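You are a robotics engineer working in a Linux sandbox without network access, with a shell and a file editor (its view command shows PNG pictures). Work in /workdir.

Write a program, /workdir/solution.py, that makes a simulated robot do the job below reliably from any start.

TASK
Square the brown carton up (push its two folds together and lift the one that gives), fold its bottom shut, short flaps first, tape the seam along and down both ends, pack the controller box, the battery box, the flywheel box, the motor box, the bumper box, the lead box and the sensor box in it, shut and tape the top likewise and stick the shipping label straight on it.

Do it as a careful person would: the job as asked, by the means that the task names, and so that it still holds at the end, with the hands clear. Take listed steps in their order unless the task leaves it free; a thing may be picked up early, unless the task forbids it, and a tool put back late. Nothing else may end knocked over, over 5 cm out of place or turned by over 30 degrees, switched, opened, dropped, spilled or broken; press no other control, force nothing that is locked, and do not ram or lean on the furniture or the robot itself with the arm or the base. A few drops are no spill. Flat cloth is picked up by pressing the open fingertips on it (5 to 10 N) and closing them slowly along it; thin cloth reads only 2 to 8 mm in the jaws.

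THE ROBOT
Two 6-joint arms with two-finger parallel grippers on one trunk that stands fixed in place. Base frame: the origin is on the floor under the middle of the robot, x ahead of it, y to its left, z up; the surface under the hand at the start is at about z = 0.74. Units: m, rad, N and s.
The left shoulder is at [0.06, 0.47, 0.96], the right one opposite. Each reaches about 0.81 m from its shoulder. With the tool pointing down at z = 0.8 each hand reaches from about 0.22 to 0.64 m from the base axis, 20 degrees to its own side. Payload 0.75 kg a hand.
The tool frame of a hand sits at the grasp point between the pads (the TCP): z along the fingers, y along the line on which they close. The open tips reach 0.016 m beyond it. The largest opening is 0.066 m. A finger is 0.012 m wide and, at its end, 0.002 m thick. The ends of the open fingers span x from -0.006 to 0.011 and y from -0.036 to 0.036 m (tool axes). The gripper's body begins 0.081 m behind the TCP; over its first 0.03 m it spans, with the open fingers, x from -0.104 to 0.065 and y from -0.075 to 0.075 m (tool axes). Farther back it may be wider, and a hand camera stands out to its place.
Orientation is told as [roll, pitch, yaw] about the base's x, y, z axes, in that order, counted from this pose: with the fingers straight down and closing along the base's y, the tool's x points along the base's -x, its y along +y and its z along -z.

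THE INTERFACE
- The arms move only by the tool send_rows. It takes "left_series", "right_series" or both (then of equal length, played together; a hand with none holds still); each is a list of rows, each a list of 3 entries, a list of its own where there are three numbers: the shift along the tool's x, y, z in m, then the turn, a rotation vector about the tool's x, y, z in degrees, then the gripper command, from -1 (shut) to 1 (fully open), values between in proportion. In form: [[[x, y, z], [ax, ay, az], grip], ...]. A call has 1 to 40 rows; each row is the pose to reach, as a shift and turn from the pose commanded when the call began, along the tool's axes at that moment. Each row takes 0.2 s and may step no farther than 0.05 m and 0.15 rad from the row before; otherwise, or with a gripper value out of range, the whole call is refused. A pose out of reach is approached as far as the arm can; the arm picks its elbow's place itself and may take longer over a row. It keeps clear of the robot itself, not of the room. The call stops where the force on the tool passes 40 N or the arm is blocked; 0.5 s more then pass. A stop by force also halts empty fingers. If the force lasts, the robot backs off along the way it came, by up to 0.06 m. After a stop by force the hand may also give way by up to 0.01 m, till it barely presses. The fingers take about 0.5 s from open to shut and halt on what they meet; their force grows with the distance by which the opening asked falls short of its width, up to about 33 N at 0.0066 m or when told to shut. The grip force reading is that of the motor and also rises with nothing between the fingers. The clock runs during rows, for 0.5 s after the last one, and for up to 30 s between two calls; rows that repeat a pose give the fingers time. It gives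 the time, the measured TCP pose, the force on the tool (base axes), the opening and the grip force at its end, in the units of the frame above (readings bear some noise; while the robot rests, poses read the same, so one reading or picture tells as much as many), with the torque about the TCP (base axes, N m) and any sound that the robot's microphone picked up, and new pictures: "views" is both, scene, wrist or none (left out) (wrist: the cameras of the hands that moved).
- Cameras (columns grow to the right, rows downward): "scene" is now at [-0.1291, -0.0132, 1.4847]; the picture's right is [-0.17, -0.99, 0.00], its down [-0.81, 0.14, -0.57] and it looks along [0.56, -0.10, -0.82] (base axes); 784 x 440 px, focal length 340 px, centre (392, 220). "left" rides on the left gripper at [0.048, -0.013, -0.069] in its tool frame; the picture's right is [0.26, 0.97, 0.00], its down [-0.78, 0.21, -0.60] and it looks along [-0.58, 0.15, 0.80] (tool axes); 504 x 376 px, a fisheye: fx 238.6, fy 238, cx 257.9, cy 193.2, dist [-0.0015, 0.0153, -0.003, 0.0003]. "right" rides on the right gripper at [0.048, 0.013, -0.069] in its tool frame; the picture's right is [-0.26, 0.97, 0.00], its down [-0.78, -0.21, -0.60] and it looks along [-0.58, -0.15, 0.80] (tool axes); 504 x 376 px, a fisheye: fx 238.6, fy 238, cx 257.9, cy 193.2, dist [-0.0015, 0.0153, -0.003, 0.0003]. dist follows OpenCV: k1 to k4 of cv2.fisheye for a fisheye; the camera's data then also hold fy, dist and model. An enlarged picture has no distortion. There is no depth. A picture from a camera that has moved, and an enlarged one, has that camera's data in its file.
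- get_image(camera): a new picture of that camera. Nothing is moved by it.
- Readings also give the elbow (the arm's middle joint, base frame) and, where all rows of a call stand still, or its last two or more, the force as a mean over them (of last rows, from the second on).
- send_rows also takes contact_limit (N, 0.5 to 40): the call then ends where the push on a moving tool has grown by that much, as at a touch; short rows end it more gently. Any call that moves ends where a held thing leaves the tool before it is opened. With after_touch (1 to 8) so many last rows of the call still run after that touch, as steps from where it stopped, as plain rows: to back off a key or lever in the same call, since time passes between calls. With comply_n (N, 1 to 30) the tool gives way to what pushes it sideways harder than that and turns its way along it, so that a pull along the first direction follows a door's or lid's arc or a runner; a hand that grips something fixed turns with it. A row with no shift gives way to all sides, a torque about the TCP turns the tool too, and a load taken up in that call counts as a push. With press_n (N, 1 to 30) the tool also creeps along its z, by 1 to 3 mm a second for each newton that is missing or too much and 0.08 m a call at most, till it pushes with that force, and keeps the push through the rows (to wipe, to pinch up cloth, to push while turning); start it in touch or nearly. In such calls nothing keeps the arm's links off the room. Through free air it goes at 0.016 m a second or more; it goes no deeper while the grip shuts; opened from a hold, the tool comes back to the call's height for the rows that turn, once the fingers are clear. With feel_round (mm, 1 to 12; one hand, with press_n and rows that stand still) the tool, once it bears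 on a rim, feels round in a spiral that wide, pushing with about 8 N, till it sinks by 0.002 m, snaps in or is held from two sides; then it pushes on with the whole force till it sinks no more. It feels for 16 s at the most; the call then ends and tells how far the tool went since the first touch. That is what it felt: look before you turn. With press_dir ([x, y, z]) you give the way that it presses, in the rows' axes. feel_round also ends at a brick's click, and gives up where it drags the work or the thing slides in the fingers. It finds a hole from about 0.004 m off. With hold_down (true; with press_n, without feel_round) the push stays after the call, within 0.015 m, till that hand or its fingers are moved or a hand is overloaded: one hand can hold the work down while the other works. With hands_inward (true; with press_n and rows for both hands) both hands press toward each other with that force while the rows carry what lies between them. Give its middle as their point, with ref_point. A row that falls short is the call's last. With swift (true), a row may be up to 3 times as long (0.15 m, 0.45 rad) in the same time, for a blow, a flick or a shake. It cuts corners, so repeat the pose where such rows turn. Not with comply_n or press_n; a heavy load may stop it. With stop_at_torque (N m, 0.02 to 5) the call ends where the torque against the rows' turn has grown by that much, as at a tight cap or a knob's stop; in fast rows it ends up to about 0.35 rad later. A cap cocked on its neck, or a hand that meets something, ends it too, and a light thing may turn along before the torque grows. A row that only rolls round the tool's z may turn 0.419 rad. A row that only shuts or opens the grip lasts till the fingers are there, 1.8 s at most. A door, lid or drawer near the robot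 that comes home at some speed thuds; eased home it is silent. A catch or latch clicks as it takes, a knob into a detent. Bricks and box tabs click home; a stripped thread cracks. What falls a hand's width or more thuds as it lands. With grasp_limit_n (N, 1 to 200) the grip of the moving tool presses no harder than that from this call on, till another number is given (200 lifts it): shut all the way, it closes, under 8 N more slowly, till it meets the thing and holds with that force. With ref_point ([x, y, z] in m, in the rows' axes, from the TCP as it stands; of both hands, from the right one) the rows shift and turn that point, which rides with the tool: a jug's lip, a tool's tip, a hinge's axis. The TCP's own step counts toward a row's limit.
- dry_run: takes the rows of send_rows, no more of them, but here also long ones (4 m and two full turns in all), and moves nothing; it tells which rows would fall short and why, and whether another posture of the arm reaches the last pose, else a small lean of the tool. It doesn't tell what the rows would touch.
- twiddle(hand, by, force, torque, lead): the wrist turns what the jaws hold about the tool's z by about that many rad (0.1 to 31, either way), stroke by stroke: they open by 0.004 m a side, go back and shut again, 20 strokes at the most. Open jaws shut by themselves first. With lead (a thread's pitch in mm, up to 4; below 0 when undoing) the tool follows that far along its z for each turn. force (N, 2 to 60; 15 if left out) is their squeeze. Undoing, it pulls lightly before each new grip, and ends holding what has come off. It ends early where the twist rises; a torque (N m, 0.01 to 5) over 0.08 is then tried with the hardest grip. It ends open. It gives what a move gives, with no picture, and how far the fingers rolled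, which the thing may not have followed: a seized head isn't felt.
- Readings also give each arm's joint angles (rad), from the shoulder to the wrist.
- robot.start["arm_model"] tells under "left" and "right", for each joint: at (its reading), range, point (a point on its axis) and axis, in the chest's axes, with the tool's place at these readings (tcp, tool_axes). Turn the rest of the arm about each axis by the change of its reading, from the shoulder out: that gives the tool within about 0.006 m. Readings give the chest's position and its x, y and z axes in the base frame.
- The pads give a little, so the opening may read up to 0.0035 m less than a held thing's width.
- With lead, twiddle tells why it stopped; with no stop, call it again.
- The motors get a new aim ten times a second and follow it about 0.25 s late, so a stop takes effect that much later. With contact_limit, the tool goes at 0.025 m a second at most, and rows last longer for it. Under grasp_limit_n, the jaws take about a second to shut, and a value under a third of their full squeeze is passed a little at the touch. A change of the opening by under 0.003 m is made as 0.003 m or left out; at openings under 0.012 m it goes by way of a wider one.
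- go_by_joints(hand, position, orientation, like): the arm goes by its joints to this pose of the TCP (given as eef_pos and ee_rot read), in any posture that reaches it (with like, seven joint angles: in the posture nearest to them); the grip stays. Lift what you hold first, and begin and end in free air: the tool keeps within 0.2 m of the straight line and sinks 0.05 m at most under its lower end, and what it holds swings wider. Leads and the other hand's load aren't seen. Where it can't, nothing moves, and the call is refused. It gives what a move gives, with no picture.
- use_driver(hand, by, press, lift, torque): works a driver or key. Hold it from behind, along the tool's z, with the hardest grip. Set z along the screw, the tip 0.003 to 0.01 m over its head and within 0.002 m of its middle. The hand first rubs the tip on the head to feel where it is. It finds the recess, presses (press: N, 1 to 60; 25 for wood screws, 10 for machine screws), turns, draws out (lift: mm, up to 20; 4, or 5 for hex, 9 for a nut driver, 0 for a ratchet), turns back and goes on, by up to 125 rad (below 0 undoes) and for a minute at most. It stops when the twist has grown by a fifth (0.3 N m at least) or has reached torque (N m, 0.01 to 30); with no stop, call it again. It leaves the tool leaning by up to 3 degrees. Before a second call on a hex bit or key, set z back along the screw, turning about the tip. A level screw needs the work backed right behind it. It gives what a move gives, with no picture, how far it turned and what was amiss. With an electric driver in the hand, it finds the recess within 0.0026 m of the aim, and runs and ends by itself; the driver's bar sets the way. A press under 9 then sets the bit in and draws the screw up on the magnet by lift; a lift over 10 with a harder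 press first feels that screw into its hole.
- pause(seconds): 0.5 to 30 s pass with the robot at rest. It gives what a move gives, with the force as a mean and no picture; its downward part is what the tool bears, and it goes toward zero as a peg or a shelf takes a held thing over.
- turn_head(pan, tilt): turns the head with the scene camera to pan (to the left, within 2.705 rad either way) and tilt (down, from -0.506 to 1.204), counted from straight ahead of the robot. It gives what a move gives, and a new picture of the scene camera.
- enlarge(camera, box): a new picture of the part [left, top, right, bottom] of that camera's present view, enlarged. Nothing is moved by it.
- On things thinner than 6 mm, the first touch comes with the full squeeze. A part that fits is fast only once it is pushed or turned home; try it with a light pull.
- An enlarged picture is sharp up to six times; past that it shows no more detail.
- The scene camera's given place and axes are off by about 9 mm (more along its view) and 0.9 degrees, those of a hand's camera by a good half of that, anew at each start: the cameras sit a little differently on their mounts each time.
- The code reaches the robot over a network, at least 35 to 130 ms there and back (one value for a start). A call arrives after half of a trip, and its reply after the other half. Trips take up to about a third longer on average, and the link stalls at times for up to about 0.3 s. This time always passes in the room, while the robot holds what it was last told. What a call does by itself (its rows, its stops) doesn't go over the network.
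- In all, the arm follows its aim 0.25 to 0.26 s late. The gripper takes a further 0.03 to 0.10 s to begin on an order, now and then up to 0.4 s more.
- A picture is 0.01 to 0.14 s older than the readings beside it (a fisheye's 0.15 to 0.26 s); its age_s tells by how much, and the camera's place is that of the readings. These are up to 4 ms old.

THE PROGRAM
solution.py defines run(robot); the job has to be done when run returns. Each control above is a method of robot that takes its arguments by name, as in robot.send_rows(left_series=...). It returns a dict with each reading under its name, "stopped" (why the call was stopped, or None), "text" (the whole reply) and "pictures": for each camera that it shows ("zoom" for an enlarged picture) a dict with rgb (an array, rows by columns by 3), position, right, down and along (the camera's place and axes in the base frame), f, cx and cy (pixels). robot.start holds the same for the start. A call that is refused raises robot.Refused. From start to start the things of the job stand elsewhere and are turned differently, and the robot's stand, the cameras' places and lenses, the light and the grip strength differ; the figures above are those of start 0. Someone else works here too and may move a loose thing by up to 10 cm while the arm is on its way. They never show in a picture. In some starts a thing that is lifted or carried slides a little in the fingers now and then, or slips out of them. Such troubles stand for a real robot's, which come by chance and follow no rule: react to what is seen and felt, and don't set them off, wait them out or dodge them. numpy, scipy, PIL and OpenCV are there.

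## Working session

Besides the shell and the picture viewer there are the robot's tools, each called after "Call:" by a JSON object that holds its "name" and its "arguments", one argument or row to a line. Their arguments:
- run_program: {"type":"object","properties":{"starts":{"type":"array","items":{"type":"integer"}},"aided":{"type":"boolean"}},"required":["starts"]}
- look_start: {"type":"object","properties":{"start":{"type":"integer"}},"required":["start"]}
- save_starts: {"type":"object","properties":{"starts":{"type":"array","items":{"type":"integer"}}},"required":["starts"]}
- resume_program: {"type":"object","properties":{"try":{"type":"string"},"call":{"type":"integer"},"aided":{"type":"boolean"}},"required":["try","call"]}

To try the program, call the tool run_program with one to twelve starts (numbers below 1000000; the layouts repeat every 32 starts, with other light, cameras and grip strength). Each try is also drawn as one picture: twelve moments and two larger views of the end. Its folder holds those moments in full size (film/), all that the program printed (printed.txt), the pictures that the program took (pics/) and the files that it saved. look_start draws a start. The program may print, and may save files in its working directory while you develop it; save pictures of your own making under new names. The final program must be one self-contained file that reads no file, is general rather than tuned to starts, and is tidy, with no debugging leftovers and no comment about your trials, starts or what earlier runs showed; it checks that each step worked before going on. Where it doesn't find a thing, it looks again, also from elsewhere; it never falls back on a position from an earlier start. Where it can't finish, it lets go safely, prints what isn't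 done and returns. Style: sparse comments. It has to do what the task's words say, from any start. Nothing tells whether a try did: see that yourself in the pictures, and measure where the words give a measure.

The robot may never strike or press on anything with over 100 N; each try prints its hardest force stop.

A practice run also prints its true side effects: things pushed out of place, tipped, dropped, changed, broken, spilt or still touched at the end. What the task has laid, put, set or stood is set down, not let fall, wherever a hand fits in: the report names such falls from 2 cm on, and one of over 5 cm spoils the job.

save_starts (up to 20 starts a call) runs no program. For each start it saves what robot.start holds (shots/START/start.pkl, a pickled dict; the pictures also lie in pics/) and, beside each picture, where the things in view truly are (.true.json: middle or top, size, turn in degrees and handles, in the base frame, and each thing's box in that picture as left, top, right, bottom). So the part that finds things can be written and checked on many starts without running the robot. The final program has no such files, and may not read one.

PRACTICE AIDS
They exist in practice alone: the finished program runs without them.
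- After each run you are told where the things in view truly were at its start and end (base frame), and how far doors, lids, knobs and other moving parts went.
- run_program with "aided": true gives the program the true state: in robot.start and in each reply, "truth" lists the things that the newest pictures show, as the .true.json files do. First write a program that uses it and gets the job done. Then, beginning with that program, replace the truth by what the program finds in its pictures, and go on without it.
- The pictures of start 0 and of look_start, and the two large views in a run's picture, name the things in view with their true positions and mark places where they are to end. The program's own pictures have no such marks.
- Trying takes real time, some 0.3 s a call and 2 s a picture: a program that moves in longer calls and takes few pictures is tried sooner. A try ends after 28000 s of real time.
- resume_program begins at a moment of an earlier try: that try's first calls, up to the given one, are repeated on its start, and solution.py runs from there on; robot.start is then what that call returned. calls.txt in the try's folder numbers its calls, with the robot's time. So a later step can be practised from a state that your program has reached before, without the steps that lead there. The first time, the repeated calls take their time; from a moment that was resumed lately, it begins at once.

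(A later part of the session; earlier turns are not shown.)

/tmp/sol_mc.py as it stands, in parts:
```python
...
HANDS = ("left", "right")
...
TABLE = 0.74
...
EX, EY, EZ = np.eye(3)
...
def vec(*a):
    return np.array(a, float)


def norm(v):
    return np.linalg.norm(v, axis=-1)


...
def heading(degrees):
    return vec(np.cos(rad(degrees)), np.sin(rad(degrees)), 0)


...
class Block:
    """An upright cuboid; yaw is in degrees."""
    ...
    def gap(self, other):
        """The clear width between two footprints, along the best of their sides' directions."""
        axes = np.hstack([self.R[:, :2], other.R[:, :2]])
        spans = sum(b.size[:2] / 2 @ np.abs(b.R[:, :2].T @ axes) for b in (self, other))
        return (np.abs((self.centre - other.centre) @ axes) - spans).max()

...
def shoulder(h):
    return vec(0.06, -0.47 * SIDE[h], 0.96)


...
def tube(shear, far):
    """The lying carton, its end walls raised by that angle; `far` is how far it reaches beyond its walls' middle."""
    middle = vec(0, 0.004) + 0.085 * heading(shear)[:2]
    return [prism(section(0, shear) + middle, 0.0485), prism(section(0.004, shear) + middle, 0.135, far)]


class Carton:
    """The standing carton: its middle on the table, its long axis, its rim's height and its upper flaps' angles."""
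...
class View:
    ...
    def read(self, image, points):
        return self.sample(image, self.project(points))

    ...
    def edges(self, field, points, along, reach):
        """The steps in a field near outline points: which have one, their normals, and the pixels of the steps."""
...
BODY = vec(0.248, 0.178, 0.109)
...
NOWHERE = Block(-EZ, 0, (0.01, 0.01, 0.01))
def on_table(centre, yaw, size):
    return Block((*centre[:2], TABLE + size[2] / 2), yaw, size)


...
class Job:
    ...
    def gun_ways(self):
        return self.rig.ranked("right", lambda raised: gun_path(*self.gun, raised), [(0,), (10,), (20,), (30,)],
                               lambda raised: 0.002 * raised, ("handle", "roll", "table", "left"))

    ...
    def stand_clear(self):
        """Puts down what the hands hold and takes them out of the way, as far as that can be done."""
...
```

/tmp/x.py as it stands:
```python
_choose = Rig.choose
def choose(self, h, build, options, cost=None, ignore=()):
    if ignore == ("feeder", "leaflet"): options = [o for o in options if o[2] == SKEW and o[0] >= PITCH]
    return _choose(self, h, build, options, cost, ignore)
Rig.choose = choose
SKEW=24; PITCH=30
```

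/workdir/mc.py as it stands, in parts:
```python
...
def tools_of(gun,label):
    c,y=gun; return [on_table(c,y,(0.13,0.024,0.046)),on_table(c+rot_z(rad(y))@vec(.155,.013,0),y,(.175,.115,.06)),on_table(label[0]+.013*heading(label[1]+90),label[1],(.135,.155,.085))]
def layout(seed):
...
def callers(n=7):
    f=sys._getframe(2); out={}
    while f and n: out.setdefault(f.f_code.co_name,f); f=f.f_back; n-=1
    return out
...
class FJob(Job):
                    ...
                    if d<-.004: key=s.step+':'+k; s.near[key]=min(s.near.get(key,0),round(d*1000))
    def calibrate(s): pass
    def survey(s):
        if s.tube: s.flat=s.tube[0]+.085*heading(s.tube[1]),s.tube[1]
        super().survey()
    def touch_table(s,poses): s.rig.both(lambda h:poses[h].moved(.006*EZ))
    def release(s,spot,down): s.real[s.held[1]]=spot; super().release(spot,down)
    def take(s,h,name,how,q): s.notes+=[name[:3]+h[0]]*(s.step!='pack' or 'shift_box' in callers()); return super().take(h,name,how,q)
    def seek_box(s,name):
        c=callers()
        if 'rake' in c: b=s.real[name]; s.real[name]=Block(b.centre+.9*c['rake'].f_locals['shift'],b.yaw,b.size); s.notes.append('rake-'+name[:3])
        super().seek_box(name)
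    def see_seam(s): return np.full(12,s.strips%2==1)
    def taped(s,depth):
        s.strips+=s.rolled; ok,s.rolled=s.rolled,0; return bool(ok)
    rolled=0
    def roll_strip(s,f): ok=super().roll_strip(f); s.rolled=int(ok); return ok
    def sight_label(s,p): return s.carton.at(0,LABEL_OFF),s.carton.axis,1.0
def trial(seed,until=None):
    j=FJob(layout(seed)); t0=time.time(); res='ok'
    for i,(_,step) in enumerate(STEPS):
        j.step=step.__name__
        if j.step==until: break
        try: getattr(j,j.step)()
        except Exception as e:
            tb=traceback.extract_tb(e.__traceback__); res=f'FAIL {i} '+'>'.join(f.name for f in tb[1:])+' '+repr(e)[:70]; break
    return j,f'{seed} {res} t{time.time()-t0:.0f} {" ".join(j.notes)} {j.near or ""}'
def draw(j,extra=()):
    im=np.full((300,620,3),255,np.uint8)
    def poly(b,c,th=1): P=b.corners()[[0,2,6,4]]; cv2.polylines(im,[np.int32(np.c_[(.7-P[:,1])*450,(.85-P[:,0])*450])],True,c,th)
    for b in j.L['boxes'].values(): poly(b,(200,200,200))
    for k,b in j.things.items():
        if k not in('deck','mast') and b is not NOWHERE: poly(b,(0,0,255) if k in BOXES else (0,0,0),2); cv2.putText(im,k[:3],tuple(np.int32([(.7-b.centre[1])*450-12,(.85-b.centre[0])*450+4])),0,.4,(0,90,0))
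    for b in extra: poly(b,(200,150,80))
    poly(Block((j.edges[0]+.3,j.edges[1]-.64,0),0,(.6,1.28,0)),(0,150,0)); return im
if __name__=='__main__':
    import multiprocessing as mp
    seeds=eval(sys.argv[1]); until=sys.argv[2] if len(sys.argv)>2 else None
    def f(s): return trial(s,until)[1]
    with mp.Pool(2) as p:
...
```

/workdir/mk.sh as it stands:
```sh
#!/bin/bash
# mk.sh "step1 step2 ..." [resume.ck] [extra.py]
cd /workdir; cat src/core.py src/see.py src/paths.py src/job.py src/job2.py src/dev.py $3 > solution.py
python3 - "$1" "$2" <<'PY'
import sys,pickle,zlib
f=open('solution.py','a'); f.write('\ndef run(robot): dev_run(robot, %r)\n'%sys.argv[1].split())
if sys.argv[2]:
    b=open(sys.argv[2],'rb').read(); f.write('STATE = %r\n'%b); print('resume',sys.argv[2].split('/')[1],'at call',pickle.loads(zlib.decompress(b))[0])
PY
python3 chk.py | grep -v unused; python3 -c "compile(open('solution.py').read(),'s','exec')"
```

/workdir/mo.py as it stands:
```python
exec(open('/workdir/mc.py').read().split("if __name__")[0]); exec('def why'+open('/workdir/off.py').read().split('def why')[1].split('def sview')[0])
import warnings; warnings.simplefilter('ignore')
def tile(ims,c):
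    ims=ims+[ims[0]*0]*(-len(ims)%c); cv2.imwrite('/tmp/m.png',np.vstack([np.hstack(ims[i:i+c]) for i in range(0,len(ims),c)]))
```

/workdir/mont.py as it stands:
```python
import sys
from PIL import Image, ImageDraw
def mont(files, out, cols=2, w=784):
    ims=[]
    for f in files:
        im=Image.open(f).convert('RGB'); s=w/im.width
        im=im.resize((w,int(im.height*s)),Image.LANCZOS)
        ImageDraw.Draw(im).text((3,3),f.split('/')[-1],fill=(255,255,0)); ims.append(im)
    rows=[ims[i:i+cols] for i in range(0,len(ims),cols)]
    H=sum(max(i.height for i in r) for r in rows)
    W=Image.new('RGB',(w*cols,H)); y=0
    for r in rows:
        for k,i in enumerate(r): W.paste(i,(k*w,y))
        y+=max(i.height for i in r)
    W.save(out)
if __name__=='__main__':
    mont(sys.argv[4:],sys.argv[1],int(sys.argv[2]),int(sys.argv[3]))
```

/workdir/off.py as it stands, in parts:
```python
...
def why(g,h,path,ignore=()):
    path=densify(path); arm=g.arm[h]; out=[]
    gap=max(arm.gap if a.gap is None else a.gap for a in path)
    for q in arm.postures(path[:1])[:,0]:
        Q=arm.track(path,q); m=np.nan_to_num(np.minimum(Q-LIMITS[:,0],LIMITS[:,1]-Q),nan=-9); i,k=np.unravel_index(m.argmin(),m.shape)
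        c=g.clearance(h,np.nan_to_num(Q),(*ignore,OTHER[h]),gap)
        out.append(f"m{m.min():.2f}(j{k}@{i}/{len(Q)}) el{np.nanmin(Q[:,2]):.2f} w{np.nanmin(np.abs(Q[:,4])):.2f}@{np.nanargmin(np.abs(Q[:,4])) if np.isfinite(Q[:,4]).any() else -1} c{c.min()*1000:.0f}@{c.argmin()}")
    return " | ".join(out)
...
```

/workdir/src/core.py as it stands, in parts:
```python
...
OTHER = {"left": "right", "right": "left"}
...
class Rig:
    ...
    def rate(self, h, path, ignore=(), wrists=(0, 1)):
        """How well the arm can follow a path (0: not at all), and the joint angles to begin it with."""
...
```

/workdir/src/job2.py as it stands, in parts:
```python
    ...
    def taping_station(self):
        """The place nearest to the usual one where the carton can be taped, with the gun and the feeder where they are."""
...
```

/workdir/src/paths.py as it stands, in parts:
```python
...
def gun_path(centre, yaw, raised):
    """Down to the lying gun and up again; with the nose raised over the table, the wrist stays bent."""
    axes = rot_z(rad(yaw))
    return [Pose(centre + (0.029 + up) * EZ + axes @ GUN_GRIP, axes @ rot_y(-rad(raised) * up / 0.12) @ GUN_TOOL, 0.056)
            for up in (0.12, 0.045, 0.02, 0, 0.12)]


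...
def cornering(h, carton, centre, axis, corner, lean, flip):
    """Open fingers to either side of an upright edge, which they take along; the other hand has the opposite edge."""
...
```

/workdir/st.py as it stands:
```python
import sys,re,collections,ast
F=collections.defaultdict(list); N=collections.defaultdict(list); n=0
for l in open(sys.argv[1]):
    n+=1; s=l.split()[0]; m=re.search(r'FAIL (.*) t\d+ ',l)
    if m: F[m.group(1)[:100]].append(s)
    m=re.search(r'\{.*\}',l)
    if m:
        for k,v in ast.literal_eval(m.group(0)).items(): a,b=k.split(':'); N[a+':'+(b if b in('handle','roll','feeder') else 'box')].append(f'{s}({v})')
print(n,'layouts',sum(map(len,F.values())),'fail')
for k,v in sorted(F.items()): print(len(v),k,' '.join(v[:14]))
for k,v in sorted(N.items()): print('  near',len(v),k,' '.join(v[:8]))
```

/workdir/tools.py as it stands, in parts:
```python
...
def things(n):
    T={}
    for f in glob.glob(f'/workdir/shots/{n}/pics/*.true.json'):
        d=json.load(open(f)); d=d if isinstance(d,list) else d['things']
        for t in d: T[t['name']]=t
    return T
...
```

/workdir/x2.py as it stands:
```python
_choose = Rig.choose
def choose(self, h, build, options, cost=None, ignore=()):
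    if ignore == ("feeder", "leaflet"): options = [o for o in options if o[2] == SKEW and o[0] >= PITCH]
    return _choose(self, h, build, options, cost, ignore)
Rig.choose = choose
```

Call:
{"name": "resume_program", "arguments": {
  "try": "123_start30",
  "call": 1034,
  "aided": true
}}

```text
start 30: the program ran to its end; ended at 2061 s after 31 calls; force stops 0; side effects: none; picture: runs/126_start30/film.png
truly, at the start (base frame, m): brown carton middle [0.378, -0.008, 0.742], turned -75.0 degrees; controller box middle [0.397, 0.246, 0.752], turned 104.0 degrees; brown carton inside top [0.335, -0.019, 0.828], turned -75.0 degrees; battery box middle [0.302, 0.368, 0.756], turned -69.0 degrees; flywheel box middle [0.518, 0.182, 0.75], turned 3.0 degrees; motor box middle [0.63, 0.084, 0.759], turned -172.0 degrees; bumper box middle [0.625, 0.194, 0.754], turned -87.0 degrees; lead box middle [0.596, -0.044, 0.753], turned 35.0 degrees; sensor box middle [0.517, 0.337, 0.751], turned 160.0 degrees; shipping label middle [0.67, -0.338, 0.815], turned -108.0 degrees; brown carton left top flap middle [0.456, 0.05, 0.749], turned to 0.0 degrees (shut 90.0, open 0.0); brown carton left wall middle [0.369, 0.026, 0.749], turned to 2.0 degrees (shut 90.0, open 0.0); brown carton front top flap middle [0.469, 0.017, 0.742], turned to 0.0 degrees (shut 90.0, open 0.0); brown carton left bottom flap middle [0.282, 0.003, 0.749], turned to 0.0 degrees (shut 90.0, open 0.0); brown carton front bottom flap middle [0.288, -0.032, 0.742], turned to 0.0 degrees (shut 90.0, open 0.0); brown carton back bottom flap middle [0.332, -0.196, 0.752], turned to 0.0 degrees (shut 90.0, open 0.0)
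truly, at the end (base frame, m): brown carton middle [0.446, 0.006, 0.792], turned -63.0 degrees; shipping label middle [0.67, -0.338, 0.815], turned -108.0 degrees; red tape gun middle [0.412, -0.366, 0.769], turned 7.0 degrees
truly, parts that move: brown carton left top flap turns from 90 (shut) to 0 (open) degrees: 0 at the start, 0 to 90 on the way, 90 at the end; brown carton left wall turns from 90 (shut) to 0 (open) degrees: 2 at the start, 2 to 92 on the way, 92 at the end; brown carton front top flap turns from 90 (shut) to 0 (open) degrees: 0 at the start, 0 to 90.3 on the way, 90.2 at the end; brown carton left bottom flap turns from 90 (shut) to 0 (open) degrees: 0 at the start, 0 to 0 on the way, 0 at the end; brown carton front bottom flap turns from 90 (shut) to 0 (open) degrees: 0 at the start, 0 to 0 on the way, 0 at the end; brown carton back bottom flap turns from 90 (shut) to 0 (open) degrees: 0 at the start, 0 to 0 on the way, 0 at the end; brown carton right top flap turns from 90 (shut) to 0 (open) degrees: 90 at the start, 90 to 90 on the way, 90 at the end; brown carton right wall turns from 90 (shut) to 0 (open) degrees: 92 at the start, 92 to 92 on the way, 92 at the end
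```

```bash
cd /workdir && grep -h "label\|peel\|FAIL" runs/126_start30/log.txt | cut -c1-150 | head -5; ls runs/125_start30/pics | grep png | sort -n | head -14 | tr '\n' ' '; python3 mont.py /tmp/m.png 4 350 $(ls runs/125_start30/pics/*.png | sort -t/ -k4 -n | sed -n 7,10p)
```

```text
   label moved [-0. -0.] -0.1 err [5. 6.]
FAIL #1049 stick_label:2561>peel_label:2490>choose:2772>choose:497 Failed('the right hand finds no posture for its work')
   label moved [ 0. -0.] 0.0 err [5. 6.]
FAIL #1055 stick_label:2561>peel_label:2490>choose:2772>choose:497 Failed('the right hand finds no posture for its work')
   label moved [-0.  0.] -0.0 err [5. 6.]
1100_zoom.png 1104_zoom.png 1113_zoom.png 1114_zoom.png 1117_zoom.png 1118_right.png 1126_zoom.png 1137_zoom.png 1142_zoom.png 1147_zoom.png 1199_zoom.png 1200_zoom.png 
```

View /tmp/m.png

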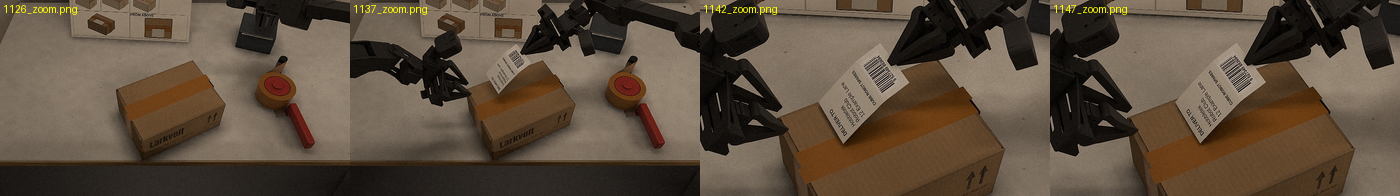

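```bash
cd /workdir && (cat x2.py; echo "SKEW=-24; PITCH=15") > /tmp/x.py; ./mk.sh "$(cat ALL)" runs/123_start30/tape_top2.ck /tmp/x.py
```

```text
resume 123_start30 at call 1034
undefined self top
```

Call:
{"name": "resume_program", "arguments": {
  "try": "123_start30",
  "call": 1034,
  "aided": true
}}

```text
start 30: the program ran to its end; ended at 2156 s after 86 calls; force stops 0; side effects: none; picture: runs/127_start30/film.png
truly, at the start (base frame, m): brown carton middle [0.378, -0.008, 0.742], turned -75.0 degrees; controller box middle [0.397, 0.246, 0.752], turned 104.0 degrees; brown carton inside top [0.335, -0.019, 0.828], turned -75.0 degrees; battery box middle [0.302, 0.368, 0.756], turned -69.0 degrees; flywheel box middle [0.518, 0.182, 0.75], turned 3.0 degrees; motor box middle [0.63, 0.084, 0.759], turned -172.0 degrees; bumper box middle [0.625, 0.194, 0.754], turned -87.0 degrees; lead box middle [0.596, -0.044, 0.753], turned 35.0 degrees; sensor box middle [0.517, 0.337, 0.751], turned 160.0 degrees; shipping label middle [0.67, -0.338, 0.815], turned -108.0 degrees; brown carton left top flap middle [0.456, 0.05, 0.749], turned to 0.0 degrees (shut 90.0, open 0.0); brown carton left wall middle [0.369, 0.026, 0.749], turned to 2.0 degrees (shut 90.0, open 0.0); brown carton front top flap middle [0.469, 0.017, 0.742], turned to 0.0 degrees (shut 90.0, open 0.0); brown carton left bottom flap middle [0.282, 0.003, 0.749], turned to 0.0 degrees (shut 90.0, open 0.0); brown carton front bottom flap middle [0.288, -0.032, 0.742], turned to 0.0 degrees (shut 90.0, open 0.0); brown carton back bottom flap middle [0.332, -0.196, 0.752], turned to 0.0 degrees (shut 90.0, open 0.0)
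truly, at the end (base frame, m): brown carton middle [0.447, 0.003, 0.792], turned -63.0 degrees; shipping label middle [0.403, -0.014, 0.845], turned 27.0 degrees; red tape gun middle [0.412, -0.366, 0.769], turned 7.0 degrees
truly, parts that move: brown carton left top flap turns from 90 (shut) to 0 (open) degrees: 0 at the start, 0 to 90 on the way, 89.9 at the end; brown carton left wall turns from 90 (shut) to 0 (open) degrees: 2 at the start, 2 to 92 on the way, 92 at the end; brown carton front top flap turns from 90 (shut) to 0 (open) degrees: 0 at the start, 0 to 90.3 on the way, 90.2 at the end; brown carton left bottom flap turns from 90 (shut) to 0 (open) degrees: 0 at the start, 0 to 0 on the way, 0 at the end; brown carton front bottom flap turns from 90 (shut) to 0 (open) degrees: 0 at the start, 0 to 0 on the way, 0 at the end; brown carton back bottom flap turns from 90 (shut) to 0 (open) degrees: 0 at the start, 0 to 0 on the way, 0 at the end; brown carton right top flap turns from 90 (shut) to 0 (open) degrees: 90 at the start, 89.9 to 90 on the way, 89.9 at the end; brown carton right wall turns from 90 (shut) to 0 (open) degrees: 92 at the start, 92 to 92 on the way, 92 at the end
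```

```bash
cd /workdir && grep -h "label\|peel\|FAIL" runs/127_start30/log.txt | cut -c1-150 | head -12; (cat x2.py; echo "SKEW=24; PITCH=15") > /tmp/x.py; ./mk.sh "$(cat ALL)" runs/123_start28/tape_top2.ck /tmp/x.py
```

```text
   label moved [-0. -0.] -0.1 err [5. 6.]
   label moved [ 1. -0.] -0.4 err [6. 5.]
peel (30, -1, -24)
   label [-1. -0.] 0.4 share 0.46 true [106. -49.] -5.0 tilt 45 [0.855, 0.931]
CK stick_label #1097 t=2127
   label [2. 0.] -0.1 share 1.00 true [ 94. -48.] -5.0 tilt 0 [0.845, 0.845]
CK press_label #1120 t=2156
resume 123_start28 at call 1010
undefined self top
```

Call:
{"name": "resume_program", "arguments": {
  "try": "123_start28",
  "call": 1010,
  "aided": true
}}

```text
start 28: the program ran to its end; ended at 2254 s after 90 calls; force stops 0; side effects: none; picture: runs/128_start28/film.png
truly, at the start (base frame, m): brown carton middle [0.369, -0.042, 0.742], turned -84.0 degrees; controller box middle [0.64, 0.081, 0.752], turned -69.0 degrees; brown carton inside top [0.325, -0.046, 0.828], turned -84.0 degrees; battery box middle [0.514, 0.128, 0.756], turned 137.0 degrees; flywheel box middle [0.413, 0.227, 0.75], turned 33.0 degrees; motor box middle [0.465, 0.354, 0.759], turned -173.0 degrees; bumper box middle [0.569, 0.286, 0.754], turned 107.0 degrees; lead box middle [0.586, -0.096, 0.753], turned -88.0 degrees; sensor box middle [0.299, 0.215, 0.751], turned -72.0 degrees; shipping label middle [0.705, -0.376, 0.815], turned -85.0 degrees; brown carton back wall middle [0.388, -0.21, 0.752], turned to 178.0 degrees (shut 90.0, open 0.0); brown carton back bottom flap middle [0.295, -0.221, 0.752], turned to 0.0 degrees (shut 90.0, open 0.0); brown carton front bottom flap middle [0.276, -0.052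, 0.742], turned to 0.0 degrees (shut 90.0, open 0.0); brown carton left wall middle [0.366, -0.007, 0.749], turned to 2.0 degrees (shut 90.0, open 0.0); brown carton left bottom flap middle [0.276, -0.017, 0.749], turned to 0.0 degrees (shut 90.0, open 0.0); brown carton back top flap middle [0.481, -0.2, 0.752], turned to 0.0 degrees (shut 90.0, open 0.0)
truly, at the end (base frame, m): brown carton middle [0.463, -0.021, 0.792], turned -83.0 degrees; controller box middle [0.365, 0.048, 0.759], turned 98.0 degrees; brown carton inside top [0.377, -0.032, 0.748], turned -83.0 degrees; battery box middle [0.366, 0.042, 0.787], turned -82.0 degrees; flywheel box middle [0.378, -0.031, 0.753], turned 97.0 degrees; motor box middle [0.376, -0.03, 0.782], turned -82.0 degrees; bumper box middle [0.385, -0.105, 0.761], turned 98.0 degrees; sensor box middle [0.377, -0.031, 0.812], turned 7.0 degrees; shipping label middle [0.421, -0.022, 0.845], turned 6.0 degrees; red tape gun middle [0.446, -0.437, 0.769], turned 11.0 degrees
truly, parts that move: brown carton back wall turns from 90 (shut) to 0 (open) degrees: 178 at the start, 45 to 178 on the way, 88.3 at the end; brown carton back bottom flap turns from 90 (shut) to 0 (open) degrees: 0 at the start, -0.3 to 90.4 on the way, 90 at the end; brown carton front bottom flap turns from 90 (shut) to 0 (open) degrees: 0 at the start, -0.1 to 90.4 on the way, 90 at the end; brown carton left wall turns from 90 (shut) to 0 (open) degrees: 2 at the start, 2 to 135 on the way, 91.8 at the end; brown carton left bottom flap turns from 90 (shut) to 0 (open) degrees: 0 at the start, 0 to 154.2 on the way, 89.7 at the end; brown carton back top flap turns from 90 (shut) to 0 (open) degrees: 0 at the start, -1.3 to 90.3 on the way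, 89.9 at the end; brown carton left top flap turns from 90 (shut) to 0 (open) degrees: 0 at the start, -0.8 to 110.4 on the way, 89.8 at the end; brown carton front top flap turns from 90 (shut) to 0 (open) degrees: 0 at the start, -0.6 to 90.3 on the way, 90.1 at the end
```

```bash
cd /workdir && grep -h "label\|peel\|FAIL" runs/128_start28/log.txt | cut -c1-150 | head -14; python3 mont.py /tmp/m.png 4 380 $(for r in 127_start30 128_start28; do ls runs/$r/pics/*.png | sort -t/ -k4 -n | tail -4; done)
```

```text
   label moved [-3.  0.] 0.2 err [-1.  3.]
   label moved [0. 0.] 0.0 err [-1.  3.]
   label moved [ 0. -0.] -0.0 err [-1.  3.]
peel (45, 1, 24)
   label [0. 3.] -1.0 share 0.44 true [15. -1.] -1.0 tilt 45 [0.85, 0.926]
CK stick_label #1078 t=2221
   label [ 2. -4.] -1.5 share 0.94 true [ 4. -4.] -1.0 tilt 0 [0.845, 0.845]
CK press_label #1100 t=2254
```

View /tmp/m.png

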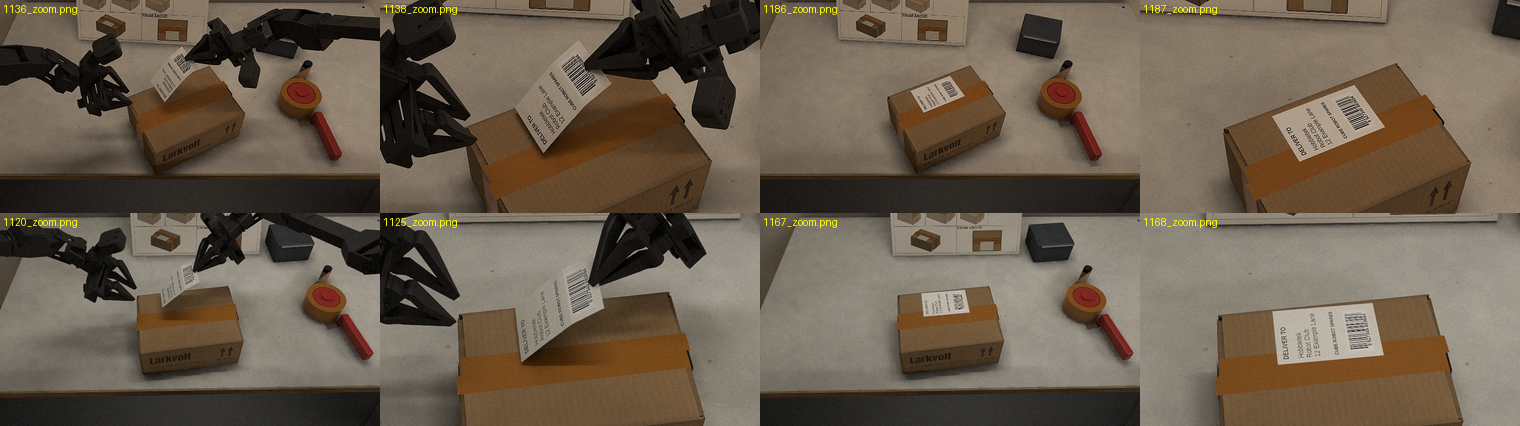

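```bash
cd /workdir && sleep 500; python3 st.py /tmp/mc2.txt
```

```text
500 layouts 0 fail
  near 2 tape_bottom:feeder 5(-4) 37(-4)
  near 2 tape_top:feeder 5(-4) 37(-4)
```

```bash
cd /workdir && python3 - <<'E'
s=open('mc.py').read()
s=s.replace('''    def calibrate(s): pass
''','''    def calibrate(s): pass
    rng=None; event=None
    def due(s,kind):
        if s.event and s.event[0]==kind:
            s.event[1]-=1
            if s.event[1]<0: s.event=None; return True
    def nudge(s,kind,shapes,skip):
        for _ in range(100):
            d=s.rng.uniform(.04,.1)*heading(s.rng.uniform(0,360)); t=s.rng.uniform(-12,12); B=shapes(d,t)
            O=[b for k,b in {**s.things,**{k:s.real[k] for k in s.unpacked}}.items() if k not in (*skip,'deck','mast','leaflet') and b is not NOWHERE]
            if all(b.gap(o)>.012 for b in B for o in O) and all(b.centre[0]>s.edges[0]+min(b.size[:2])/2*.7+.01 and b.centre[0]<.69+.06*(kind=='label') and s.edges[1]-1.24<b.centre[1]<s.edges[1]-.05 and min(norm((b.centre-shoulder(h))[:2]) for h in HANDS)<.72 for b in B):
                s.notes.append(f'<{kind}@{s.step}{d[:2].round(2).tolist()}>'.replace(' ','')); return d,t
        return 0*EX,0
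    def see_gun(s):
        if 'take_gun' in callers(2) and s.due('gun'):
            c,y=s.L['gun']; d,t=s.nudge('gun',lambda d,t:tools_of((c+d,y+t),s.L['label'])[:2],('handle','roll')); s.L['gun']=c+d,y+t
        return super().see_gun()
    def see_label(s):
        if s.due('label'):
            c,y=s.L['label']; d,t=s.nudge('label',lambda d,t:tools_of(s.L['gun'],(c+d,y+t))[2:],('feeder',)); s.L['label']=c+d,y+t
        return super().see_label()
    def see_carton(s,*a):
        if not s.holding and 'hold_shut' not in callers(3) and s.due('carton'):
            c=s.carton; d,t=s.nudge('carton',lambda d,t:[on_table(c.centre+d,c.axis+t,BODY)],('carton',)); s.carton=Carton(c.centre+d,c.axis+t,c.rim,c.angles); super().see_carton(*a); return False
        return super().see_carton(*a)
    def see_tube(s,a):
        if s.due('tube'):
            f=s.things['flat']; d,t=s.nudge('tube',lambda d,t:[Block(f.centre+d,f.yaw+t,f.size)],('flat',)); c,y,k=s.tube; s.tube=c+d,y+t,k; super().see_tube(a); return False
        return super().see_tube(a)
    def spot_box(s,view,name,near=None):
        if near is not None and s.due('box'):
            b=s.real[name]; d,t=s.nudge(name,lambda d,t:[Block(b.centre+d,b.yaw+3*t,b.size)],(name,)); s.real[name]=Block(b.centre+d,b.yaw+3*t,b.size); return False
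        return super().spot_box(view,name,near)
    def place(s,c):
        if s.rng and set(callers(1))&{'drag','shove','stand_up'} and s.carton is not None and norm(c.centre-s.carton.centre)+abs(c.axis-s.carton.axis)%180>.01:
            c=Carton(c.centre+s.rng.normal(0,.004,3)*(1,1,0),c.axis+s.rng.normal(0,1.2),c.rim,c.angles)
        super().place(c)
''')
s=s.replace('''t0=time.time(); res='ok'
''','''t0=time.time(); res='ok'
    if seed>=1000:
        r=j.rng=np.random.default_rng(seed+7); kind=r.choice(['gun','box','carton','tube','label'],p=(.25,.25,.3,.15,.05)); j.event=[kind,r.integers(dict(gun=8,box=10,carton=70,tube=10,label=2)[kind])]
        for h in HANDS: j.rig.arm[h].offset=r.normal(0,(.012,)*3+(.04,)*3); j.rig.arm[h].base=r.normal(0,.004,3)
''')
s=s.replace('''        try: getattr(j,j.step)()
        except Exception as e:
            tb=traceback.extract_tb(e.__traceback__); res=f'FAIL {i} '+'>'.join(f.name for f in tb[1:])+' '+repr(e)[:70]; break
''','''        for k in range(tries):
            try: getattr(j,j.step)(); break
            except Exception as e:
                tb=traceback.extract_tb(e.__traceback__); msg=f'FAIL {i} '+'>'.join(f.name for f in tb[1:])+' '+repr(e)[:70]
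                if k<tries-1: j.notes.append('RETRY'); j.stand_clear()
        else: res=msg; break
''').replace('def trial(seed,until=None):','def trial(seed,until=None,tries=2):')
open('mc.py','w').write(s)
E
timeout 575 python3 mc.py 'range(1000,1110)' > /tmp/mc3.txt; python3 st.py /tmp/mc3.txt; grep FAIL /tmp/mc3.txt | sed 's/FAIL.* t[0-9]* //' | cut -c1-120; grep -c RETRY /tmp/mc3.txt
```

```text
110 layouts 3 fail
1 11 tape_top>tape_half>close_top>taping_station Failed('there is no room for taping the carton') 1001
1 12 turn_round>shove>agree Failed('the two hands find no posture for their work') 1045
1 3 square>agree Failed('the two hands find no posture for their work') 1097
1001 conl buml <gun@tape_bottom[0.05,0.01]> RETRY 
1045 batl conl flyl <flywheel@clear[-0.03,0.04]> flyl senr senl motr motl buml RETRY 
1097 leal batl buml RETRY 
5
```

```bash
cd /workdir && grep RETRY /tmp/mc3.txt | grep -v FAIL | cut -c1-150; cat > a9.py <<'E'
exec(open('mo.py').read())
ims=[]
for s in eval(sys.argv[1]):
    j,r=trial(s,tries=1); print(r[:170]); print('   edges',np.round(j.edges,2),'gun',j.gun[0][:2].round(3),round(j.gun[1]),'label',j.label[0][:2].round(3),round(j.label[1]),'carton',j.carton and (j.carton.centre[:2].round(3),round(j.carton.axis)),'tube',j.tube[0][:2].round(3),j.rig.arm['right'].offset.round(2)); im=draw(j); cv2.putText(im,str(s),(5,20),0,.6,(0,0,0)); ims.append(cv2.resize(im,None,fx=.8,fy=.8))
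tile(ims,3)
E
python3 a9.py '[1001,1045,1097]'; (nohup nice python3 mc.py 'range(1110,1400)' > /tmp/mc4.txt 2>&1 &)
```

```text
1006 ok t7 batl buml leal flyl <carton@tape_top[0.01,0.07]> RETRY 
1086 ok t11 motl motl rake-lea <carton@tape_bottom[0.05,-0.06]> RETRY leal 
1001 FAIL 11 tape_top>tape_half>close_top>taping_station Failed('there is no room for taping the carton') t7 conl buml <gun@tape_bottom[0.05,0.01]> 
   edges [0.22 0.65] gun [ 0.371 -0.299] 7 label [ 0.707 -0.187] -87 carton (array([ 0.365, -0.003]), 124) tube [ 0.455 -0.05 ] [-0.01 -0.01 -0.02  0.04 -0.01  0.01]
1045 FAIL 12 turn_round>shove>agree Failed('the two hands find no posture for their work') t14 batl conl flyl <flywheel@clear[-0.03,0.04]> flyl senr senl motr motl buml 
   edges [0.23 0.45] gun [ 0.356 -0.566] -18 label [ 0.663 -0.384] -80 carton (array([ 0.365, -0.137]), 28) tube [ 0.455 -0.05 ] [ 0.   -0.02 -0.    0.02 -0.01 -0.04]
1097 FAIL 3 square>agree Failed('the two hands find no posture for their work') t5 leal batl buml 
   edges [0.22 0.65] gun [ 0.333 -0.313] 7 label [ 0.703 -0.192] -74 carton None tube [0.371 0.11 ] [-0.    0.02  0.02  0.03  0.01  0.08]
```

View /tmp/m.png

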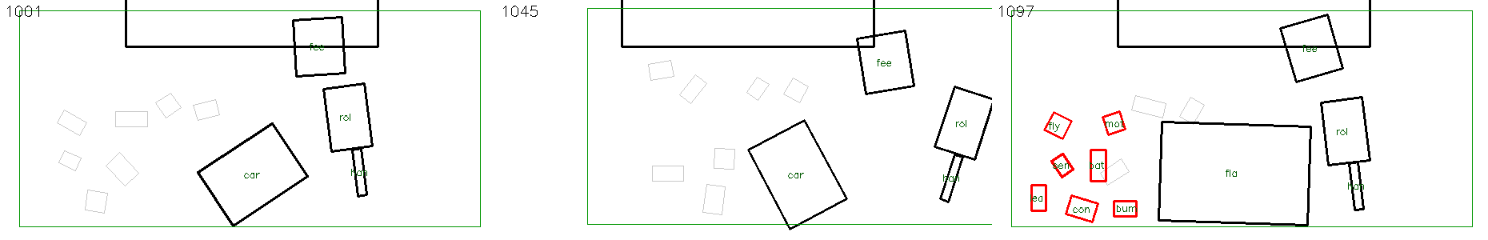

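```bash
cd /workdir && sed -n '/^def cornering/,/^$/p' src/paths.py; cat > a10.py <<'E'
exec(open('mo.py').read())
j,r=trial(1045,tries=1); at,axis=j.taping_station(); c=j.carton; print(at,axis,c.centre,c.axis); goal=axis-180-3.5
for corner in (45,135,225,315):
    for h in HANDS:
        print(corner,h,[round(max(j.rig.rate(h,cornering(h,c,at,goal,corner,lean,f),('carton',OTHER[h]))[0] for f in (1,-1)),1) for lean in (0,10,20,30)],why(j.rig,h,cornering(h,c,at,goal,corner,20,1),('carton',)))
E
python3 a10.py; sed -n 440,490p src/job2.py | grep -n "gun_home\|def " ; grep -n "class Failed" -A2 src/core.py; sed -n '/^def dev_run/,$p' src/dev.py | cut -c1-200
```

```text
def cornering(h, carton, centre, axis, corner, lean, flip):
    """Open fingers to either side of an upright edge, which they take along; the other hand has the opposite edge."""
    z = leaning(unit((shoulder(h) - carton.centre) * (1, 1, 0)), lean)

[ 0.369 -0.14   0.74 ] 122.0 [ 0.36530115 -0.13730755  0.74      ] 28.16918644327672
45 left [0.0, 0.0, 0.0, 0.0] m-9.00(j1@10/27) el0.47 w0.84@3 c79@9 | m-9.00(j1@10/27) el0.47 w0.82@3 c79@9
45 right [np.float64(1.9), np.float64(1.9), np.float64(1.8), 0.0] m-1.84(j5@23/27) el1.92 w0.33@3 c12@23 | m-0.38(j3@23/27) el1.92 w0.30@3 c12@23
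135 left [0.0, 0.0, 0.0, 0.0] m-1.06(j5@23/27) el1.07 w0.69@16 c3@3 | m-0.20(j3@23/27) el1.07 w0.67@16 c3@3
135 right [np.float64(1.9), np.float64(1.9), np.float64(1.9), np.float64(1.8)] m0.57(j1@3/27) el1.32 w0.39@23 c78@8 | m0.01(j3@0/27) el1.32 w0.36@23 c78@8
225 left [0.0, 0.0, 0.0, 0.0] m-9.00(j1@0/27) elnan wnan@-1 c296@22 | m-9.00(j1@0/27) elnan wnan@-1 c296@22
225 right [0.0, np.float64(1.8), np.float64(1.9), np.float64(1.9)] m0.41(j1@3/27) el0.98 w0.63@22 c79@23 | m-0.80(j5@22/27) el0.98 w0.61@22 c79@22
315 left [0.0, 0.0, 0.0, 0.0] m-9.00(j1@0/27) elnan wnan@-1 c296@21 | m-9.00(j1@0/27) elnan wnan@-1 c296@21
315 right [0.0, np.float64(1.7), 0.0, 0.0] m0.47(j1@23/27) el1.10 w0.45@4 c-5@3 | m0.00(j3@26/27) el1.10 w0.42@4 c-5@3
2:    def recover_gun(self):
17:    def right_gun(self):
20:        lays = {twist: rig.ranked("right", lambda *how: laying_gun(*self.gun_home, roll, *how),
29:        *way, down, away = laying_gun(*self.gun_home, roll, *laid)
30:class Failed(Exception):
31-    pass
32-
def dev_run(robot, steps):
    import zlib
    robot = Counter(robot)
    if STATE:
        robot.n, name, robot.truth, st = pickle.loads(zlib.decompress(STATE)); robot.note(robot.start); j = thaw(st, {}, robot)
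        if name in steps: steps = steps[steps.index(name) + 1:]
    else: j = Job(robot)
    for k, v in dict(gun_out=False, holding=False, gun_rest=None, label_grip=None, held=None, levels=[FLOOR] * 3, unpacked=list(BOXES)).items(): j.__dict__.setdefault(k, v)
    if j.eyes: j.eyes.__dict__.setdefault("brink", None)
    for s in steps:
        for attempt in range(3):
            try:
                n = s.rstrip("0123456789"); (getattr(j, n) if hasattr(j, n) else lambda: globals()[n](j))(); ck(j, s); break
            except Exception as e:
                log(f"FAIL #{robot.n}", ">".join(f"{f.name}:{f.lineno}" for f in traceback.extract_tb(e.__traceback__)[1:]), repr(e))
                j.stand_clear()
        else: return
    log("DONE")
STOP = None
```

```bash
cd /workdir && sleep 578; wc -l /tmp/mc4.txt
```

```text
131 /tmp/mc4.txt
```

```bash
cd /workdir && sleep 578; wc -l /tmp/mc4.txt
```

```text
281 /tmp/mc4.txt
```

```bash
cd /workdir && sleep 200; python3 st.py /tmp/mc4.txt; grep FAIL /tmp/mc4.txt | sed 's/FAIL.* t[0-9]* //' | grep -o '^[0-9]*\|<.*>' | tr '\n' ' '
```

```text
290 layouts 10 fail
1 11 tape_top>tape_half>close_top>bring_to_tape>taping_station Failed('there is no room for taping the 1289
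3 12 turn_round>shove>agree Failed('the two hands find no posture for their work') 1234 1271 1309
1 13 tape_top>tape_half>hold_taped>bring_to_tape>taping_station Failed('there is no room for taping th 1216
2 14 stick_label>bring_label>choose Failed('the right hand finds no posture for its work') 1241 1272
1 5 tape_bottom>tape_half>close_bottom>bring_to_tape>taping_station Failed('there is no room for tapin 1135
1 5 tape_bottom>tape_half>close_bottom>crease_short_flaps>approach>agree Failed('the two hands find no 1285
1 6 turn_round>shove>agree Failed('the two hands find no posture for their work') 1211
1135 <gun@tape_bottom[-0.06,0.01]> 1211 <carton@turn_round[0.04,-0.05]> 1216 <gun@tape_top[-0.06,0.03]> 1234 <carton@tape_top[-0.03,0.05]> 1241 <gun@tape_top[-0.06,0.01]> 1271 <carton@turn_round[-0.03,-0.05]> 1272 <carton@stick_label[0.07,0.05]> 1285 <carton@tape_bottom[0.0,0.05]> 1289 <gun@tape_top[-0.1,-0.02]> 1309 <carton@turn_round[-0.07,0.03]> 
```

```bash
cd /workdir && python3 a9.py '[1135,1211,1216,1234,1241,1271,1272,1285,1289,1309]' | grep edges | cut -c10-140
```

```text
[0.24 0.55] gun [ 0.267 -0.423] 15 label [ 0.678 -0.287] -61 carton (array([ 0.396, -0.15 ]), 125) tube [ 0.391 -0.095] [-0.01  0.0
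[0.24 0.44] gun [ 0.424 -0.608] 32 label [ 0.716 -0.375] -109 carton (array([ 0.437, -0.189]), 36) tube [ 0.395 -0.1  ] [-0.01 -0.0
[0.25 0.5 ] gun [ 0.289 -0.466] 6 label [ 0.663 -0.375] -81 carton (array([ 0.373, -0.136]), 118) tube [ 0.455 -0.05 ] [-0.02 -0.  
[0.24 0.65] gun [ 0.347 -0.348] -1 label [ 0.708 -0.203] -98 carton (array([ 0.365, -0.109]), 30) tube [ 0.455 -0.05 ] [ 0.01  0.04
[0.3  0.55] gun [ 0.331 -0.425] -21 label [ 0.737 -0.342] -100 carton (array([ 0.413, -0.019]), 124) tube [ 0.474 -0.05 ] [ 0.01 -0
[0.24 0.45] gun [ 0.362 -0.526] 0 label [ 0.685 -0.398] -93 carton (array([ 0.345, -0.192]), 115) tube [ 0.455 -0.05 ] [-0.    0.  
[0.25 0.54] gun [ 0.422 -0.455] 12 label [ 0.735 -0.256] -91 carton (array([0.439, 0.031]), 115) tube [ 0.455 -0.05 ] [ 0.01  0.02 
[0.25 0.5 ] gun [ 0.34  -0.464] -5 label [ 0.664 -0.347] -70 carton (array([ 0.352, -0.002]), 116) tube [ 0.395 -0.115] [-0.   -0. 
[0.22 0.65] gun [ 0.251 -0.348] 5 label [ 0.663 -0.196] -83 carton (array([ 0.391, -0.076]), 126) tube [ 0.455 -0.05 ] [-0.   -0.01
[0.25 0.6 ] gun [ 0.335 -0.37 ] -4 label [ 0.664 -0.253] -70 carton (array([ 0.329, -0.098]), 27) tube [ 0.455 -0.05 ] [-0.    0.02
```

View /tmp/m.png

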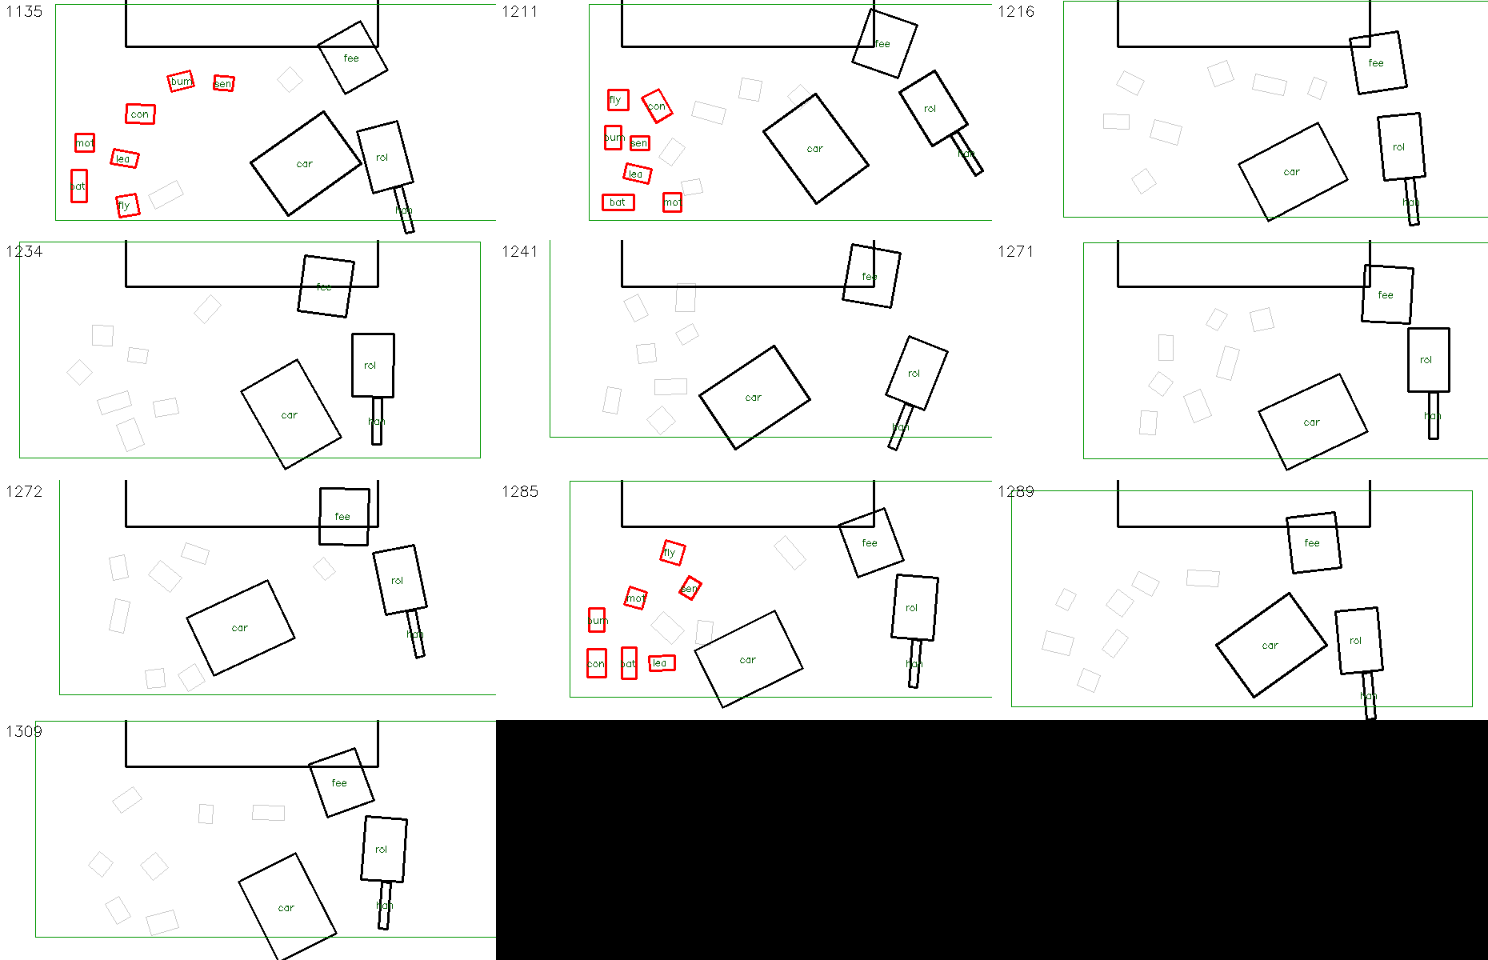

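```bash
cd /workdir && sed -n '/^def gun_path/,/^def /p' src/paths.py | head -14; grep -n "^GUN\|^def gun_" src/paths.py | cut -c1-170; sed -n '/^def gun_grip/,/^$/p' src/paths.py; cat > a11.py <<'E'
exec(open('mo.py').read())
j=FJob(layout(0)); g=j.rig
for x,y,yaw in ((.289,-.466,6),(.267,-.423,15),(.251,-.348,5)):
    for r in (0,30,45): print(x,r,why(g,'right',gun_path(vec(x,y,TABLE),yaw,r),('table',)))
for yaw in (-25,0,25):
    print(yaw,[(y,min([round(x,2) for x in np.arange(.22,.5,.01) if (setattr(j,'gun',(vec(x,y,TABLE),yaw)) or j.gun_ways())],default=None)) for y in (-.3,-.38,-.46,-.54,-.62)])
E
python3 a11.py | sed 's/np.float64//g'
```

```text
def gun_path(centre, yaw, raised):
    """Down to the lying gun and up again; with the nose raised over the table, the wrist stays bent."""
    axes = rot_z(rad(yaw))
    return [Pose(centre + (0.029 + up) * EZ + axes @ GUN_GRIP, axes @ rot_y(-rad(raised) * up / 0.12) @ GUN_TOOL, 0.056)
            for up in (0.12, 0.045, 0.02, 0, 0.12)]


def by_the_tail(tail, yaw, lean, twist, aside=0):
91:GUN_TOOL = leant(-EX, 36)
92:GUN_GRIP = vec(0.04, 0, -0.012) - 0.01 * GUN_TOOL[:, 2]
94:GUN_BALLS = np.array([(-0.045, 0, 0, 0.022), (0.19, -0.012, 0, 0.03), (0.222, -0.025, 0, 0.026)]
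102:GUN_LOAD = np.c_[in_hand(GUN_BALLS[:, :3]), GUN_BALLS[:, 3]], 4.5, in_hand(vec(0.11, 0.012, 0)), in_hand(ROLLER)
105:def gun_path(centre, yaw, raised):
0.289 0 m-0.09(j5@5/10) el2.77 w0.08@1 c30@4 | m0.25(j2@6/10) el2.77 w0.08@1 c30@5
0.289 30 m-0.09(j5@5/10) el2.84 w0.64@5 c-24@9 | m0.04(j2@0/10) el2.84 w0.64@5 c-24@9
0.289 45 m-0.08(j5@7/14) el2.84 w0.64@7 c-25@0 | m-0.07(j4@0/14) el2.84 w0.64@7 c-25@0
0.267 0 m0.20(j2@6/10) el2.82 w0.04@1 c9@5 | m-1.16(j3@8/10) el2.82 w0.04@1 c9@5
0.267 30 m-0.09(j5@5/10) el2.90 w0.70@5 c-42@0 | m-0.02(j2@0/10) el2.90 w0.70@5 c-42@0
0.267 45 m-0.08(j5@7/14) el2.90 w0.70@7 c-40@0 | m-0.27(j4@0/14) el2.90 w0.70@7 c-40@0
0.251 0 m-0.06(j5@5/10) el2.74 w0.40@2 c-9@4 | m0.29(j2@6/10) el2.74 w0.40@2 c-9@4
0.251 30 m-0.06(j5@5/10) el2.80 w0.61@5 c-14@7 | m0.16(j2@0/10) el2.80 w0.61@5 c-14@7
0.251 45 m-0.12(j5@7/14) el2.80 w0.61@7 c-14@4 | m0.16(j2@0/14) el2.80 w0.61@7 c-14@4
-25 [(-0.3, (0.26)), (-0.38, (0.26)), (-0.46, (0.26)), (-0.54, (0.26)), (-0.62, (0.26))]
0 [(-0.3, (0.26)), (-0.38, (0.26)), (-0.46, (0.27)), (-0.54, (0.26)), (-0.62, (0.26))]
25 [(-0.3, (0.26)), (-0.38, (0.26)), (-0.46, (0.26)), (-0.54, (0.26)), (-0.62, (0.26))]
```

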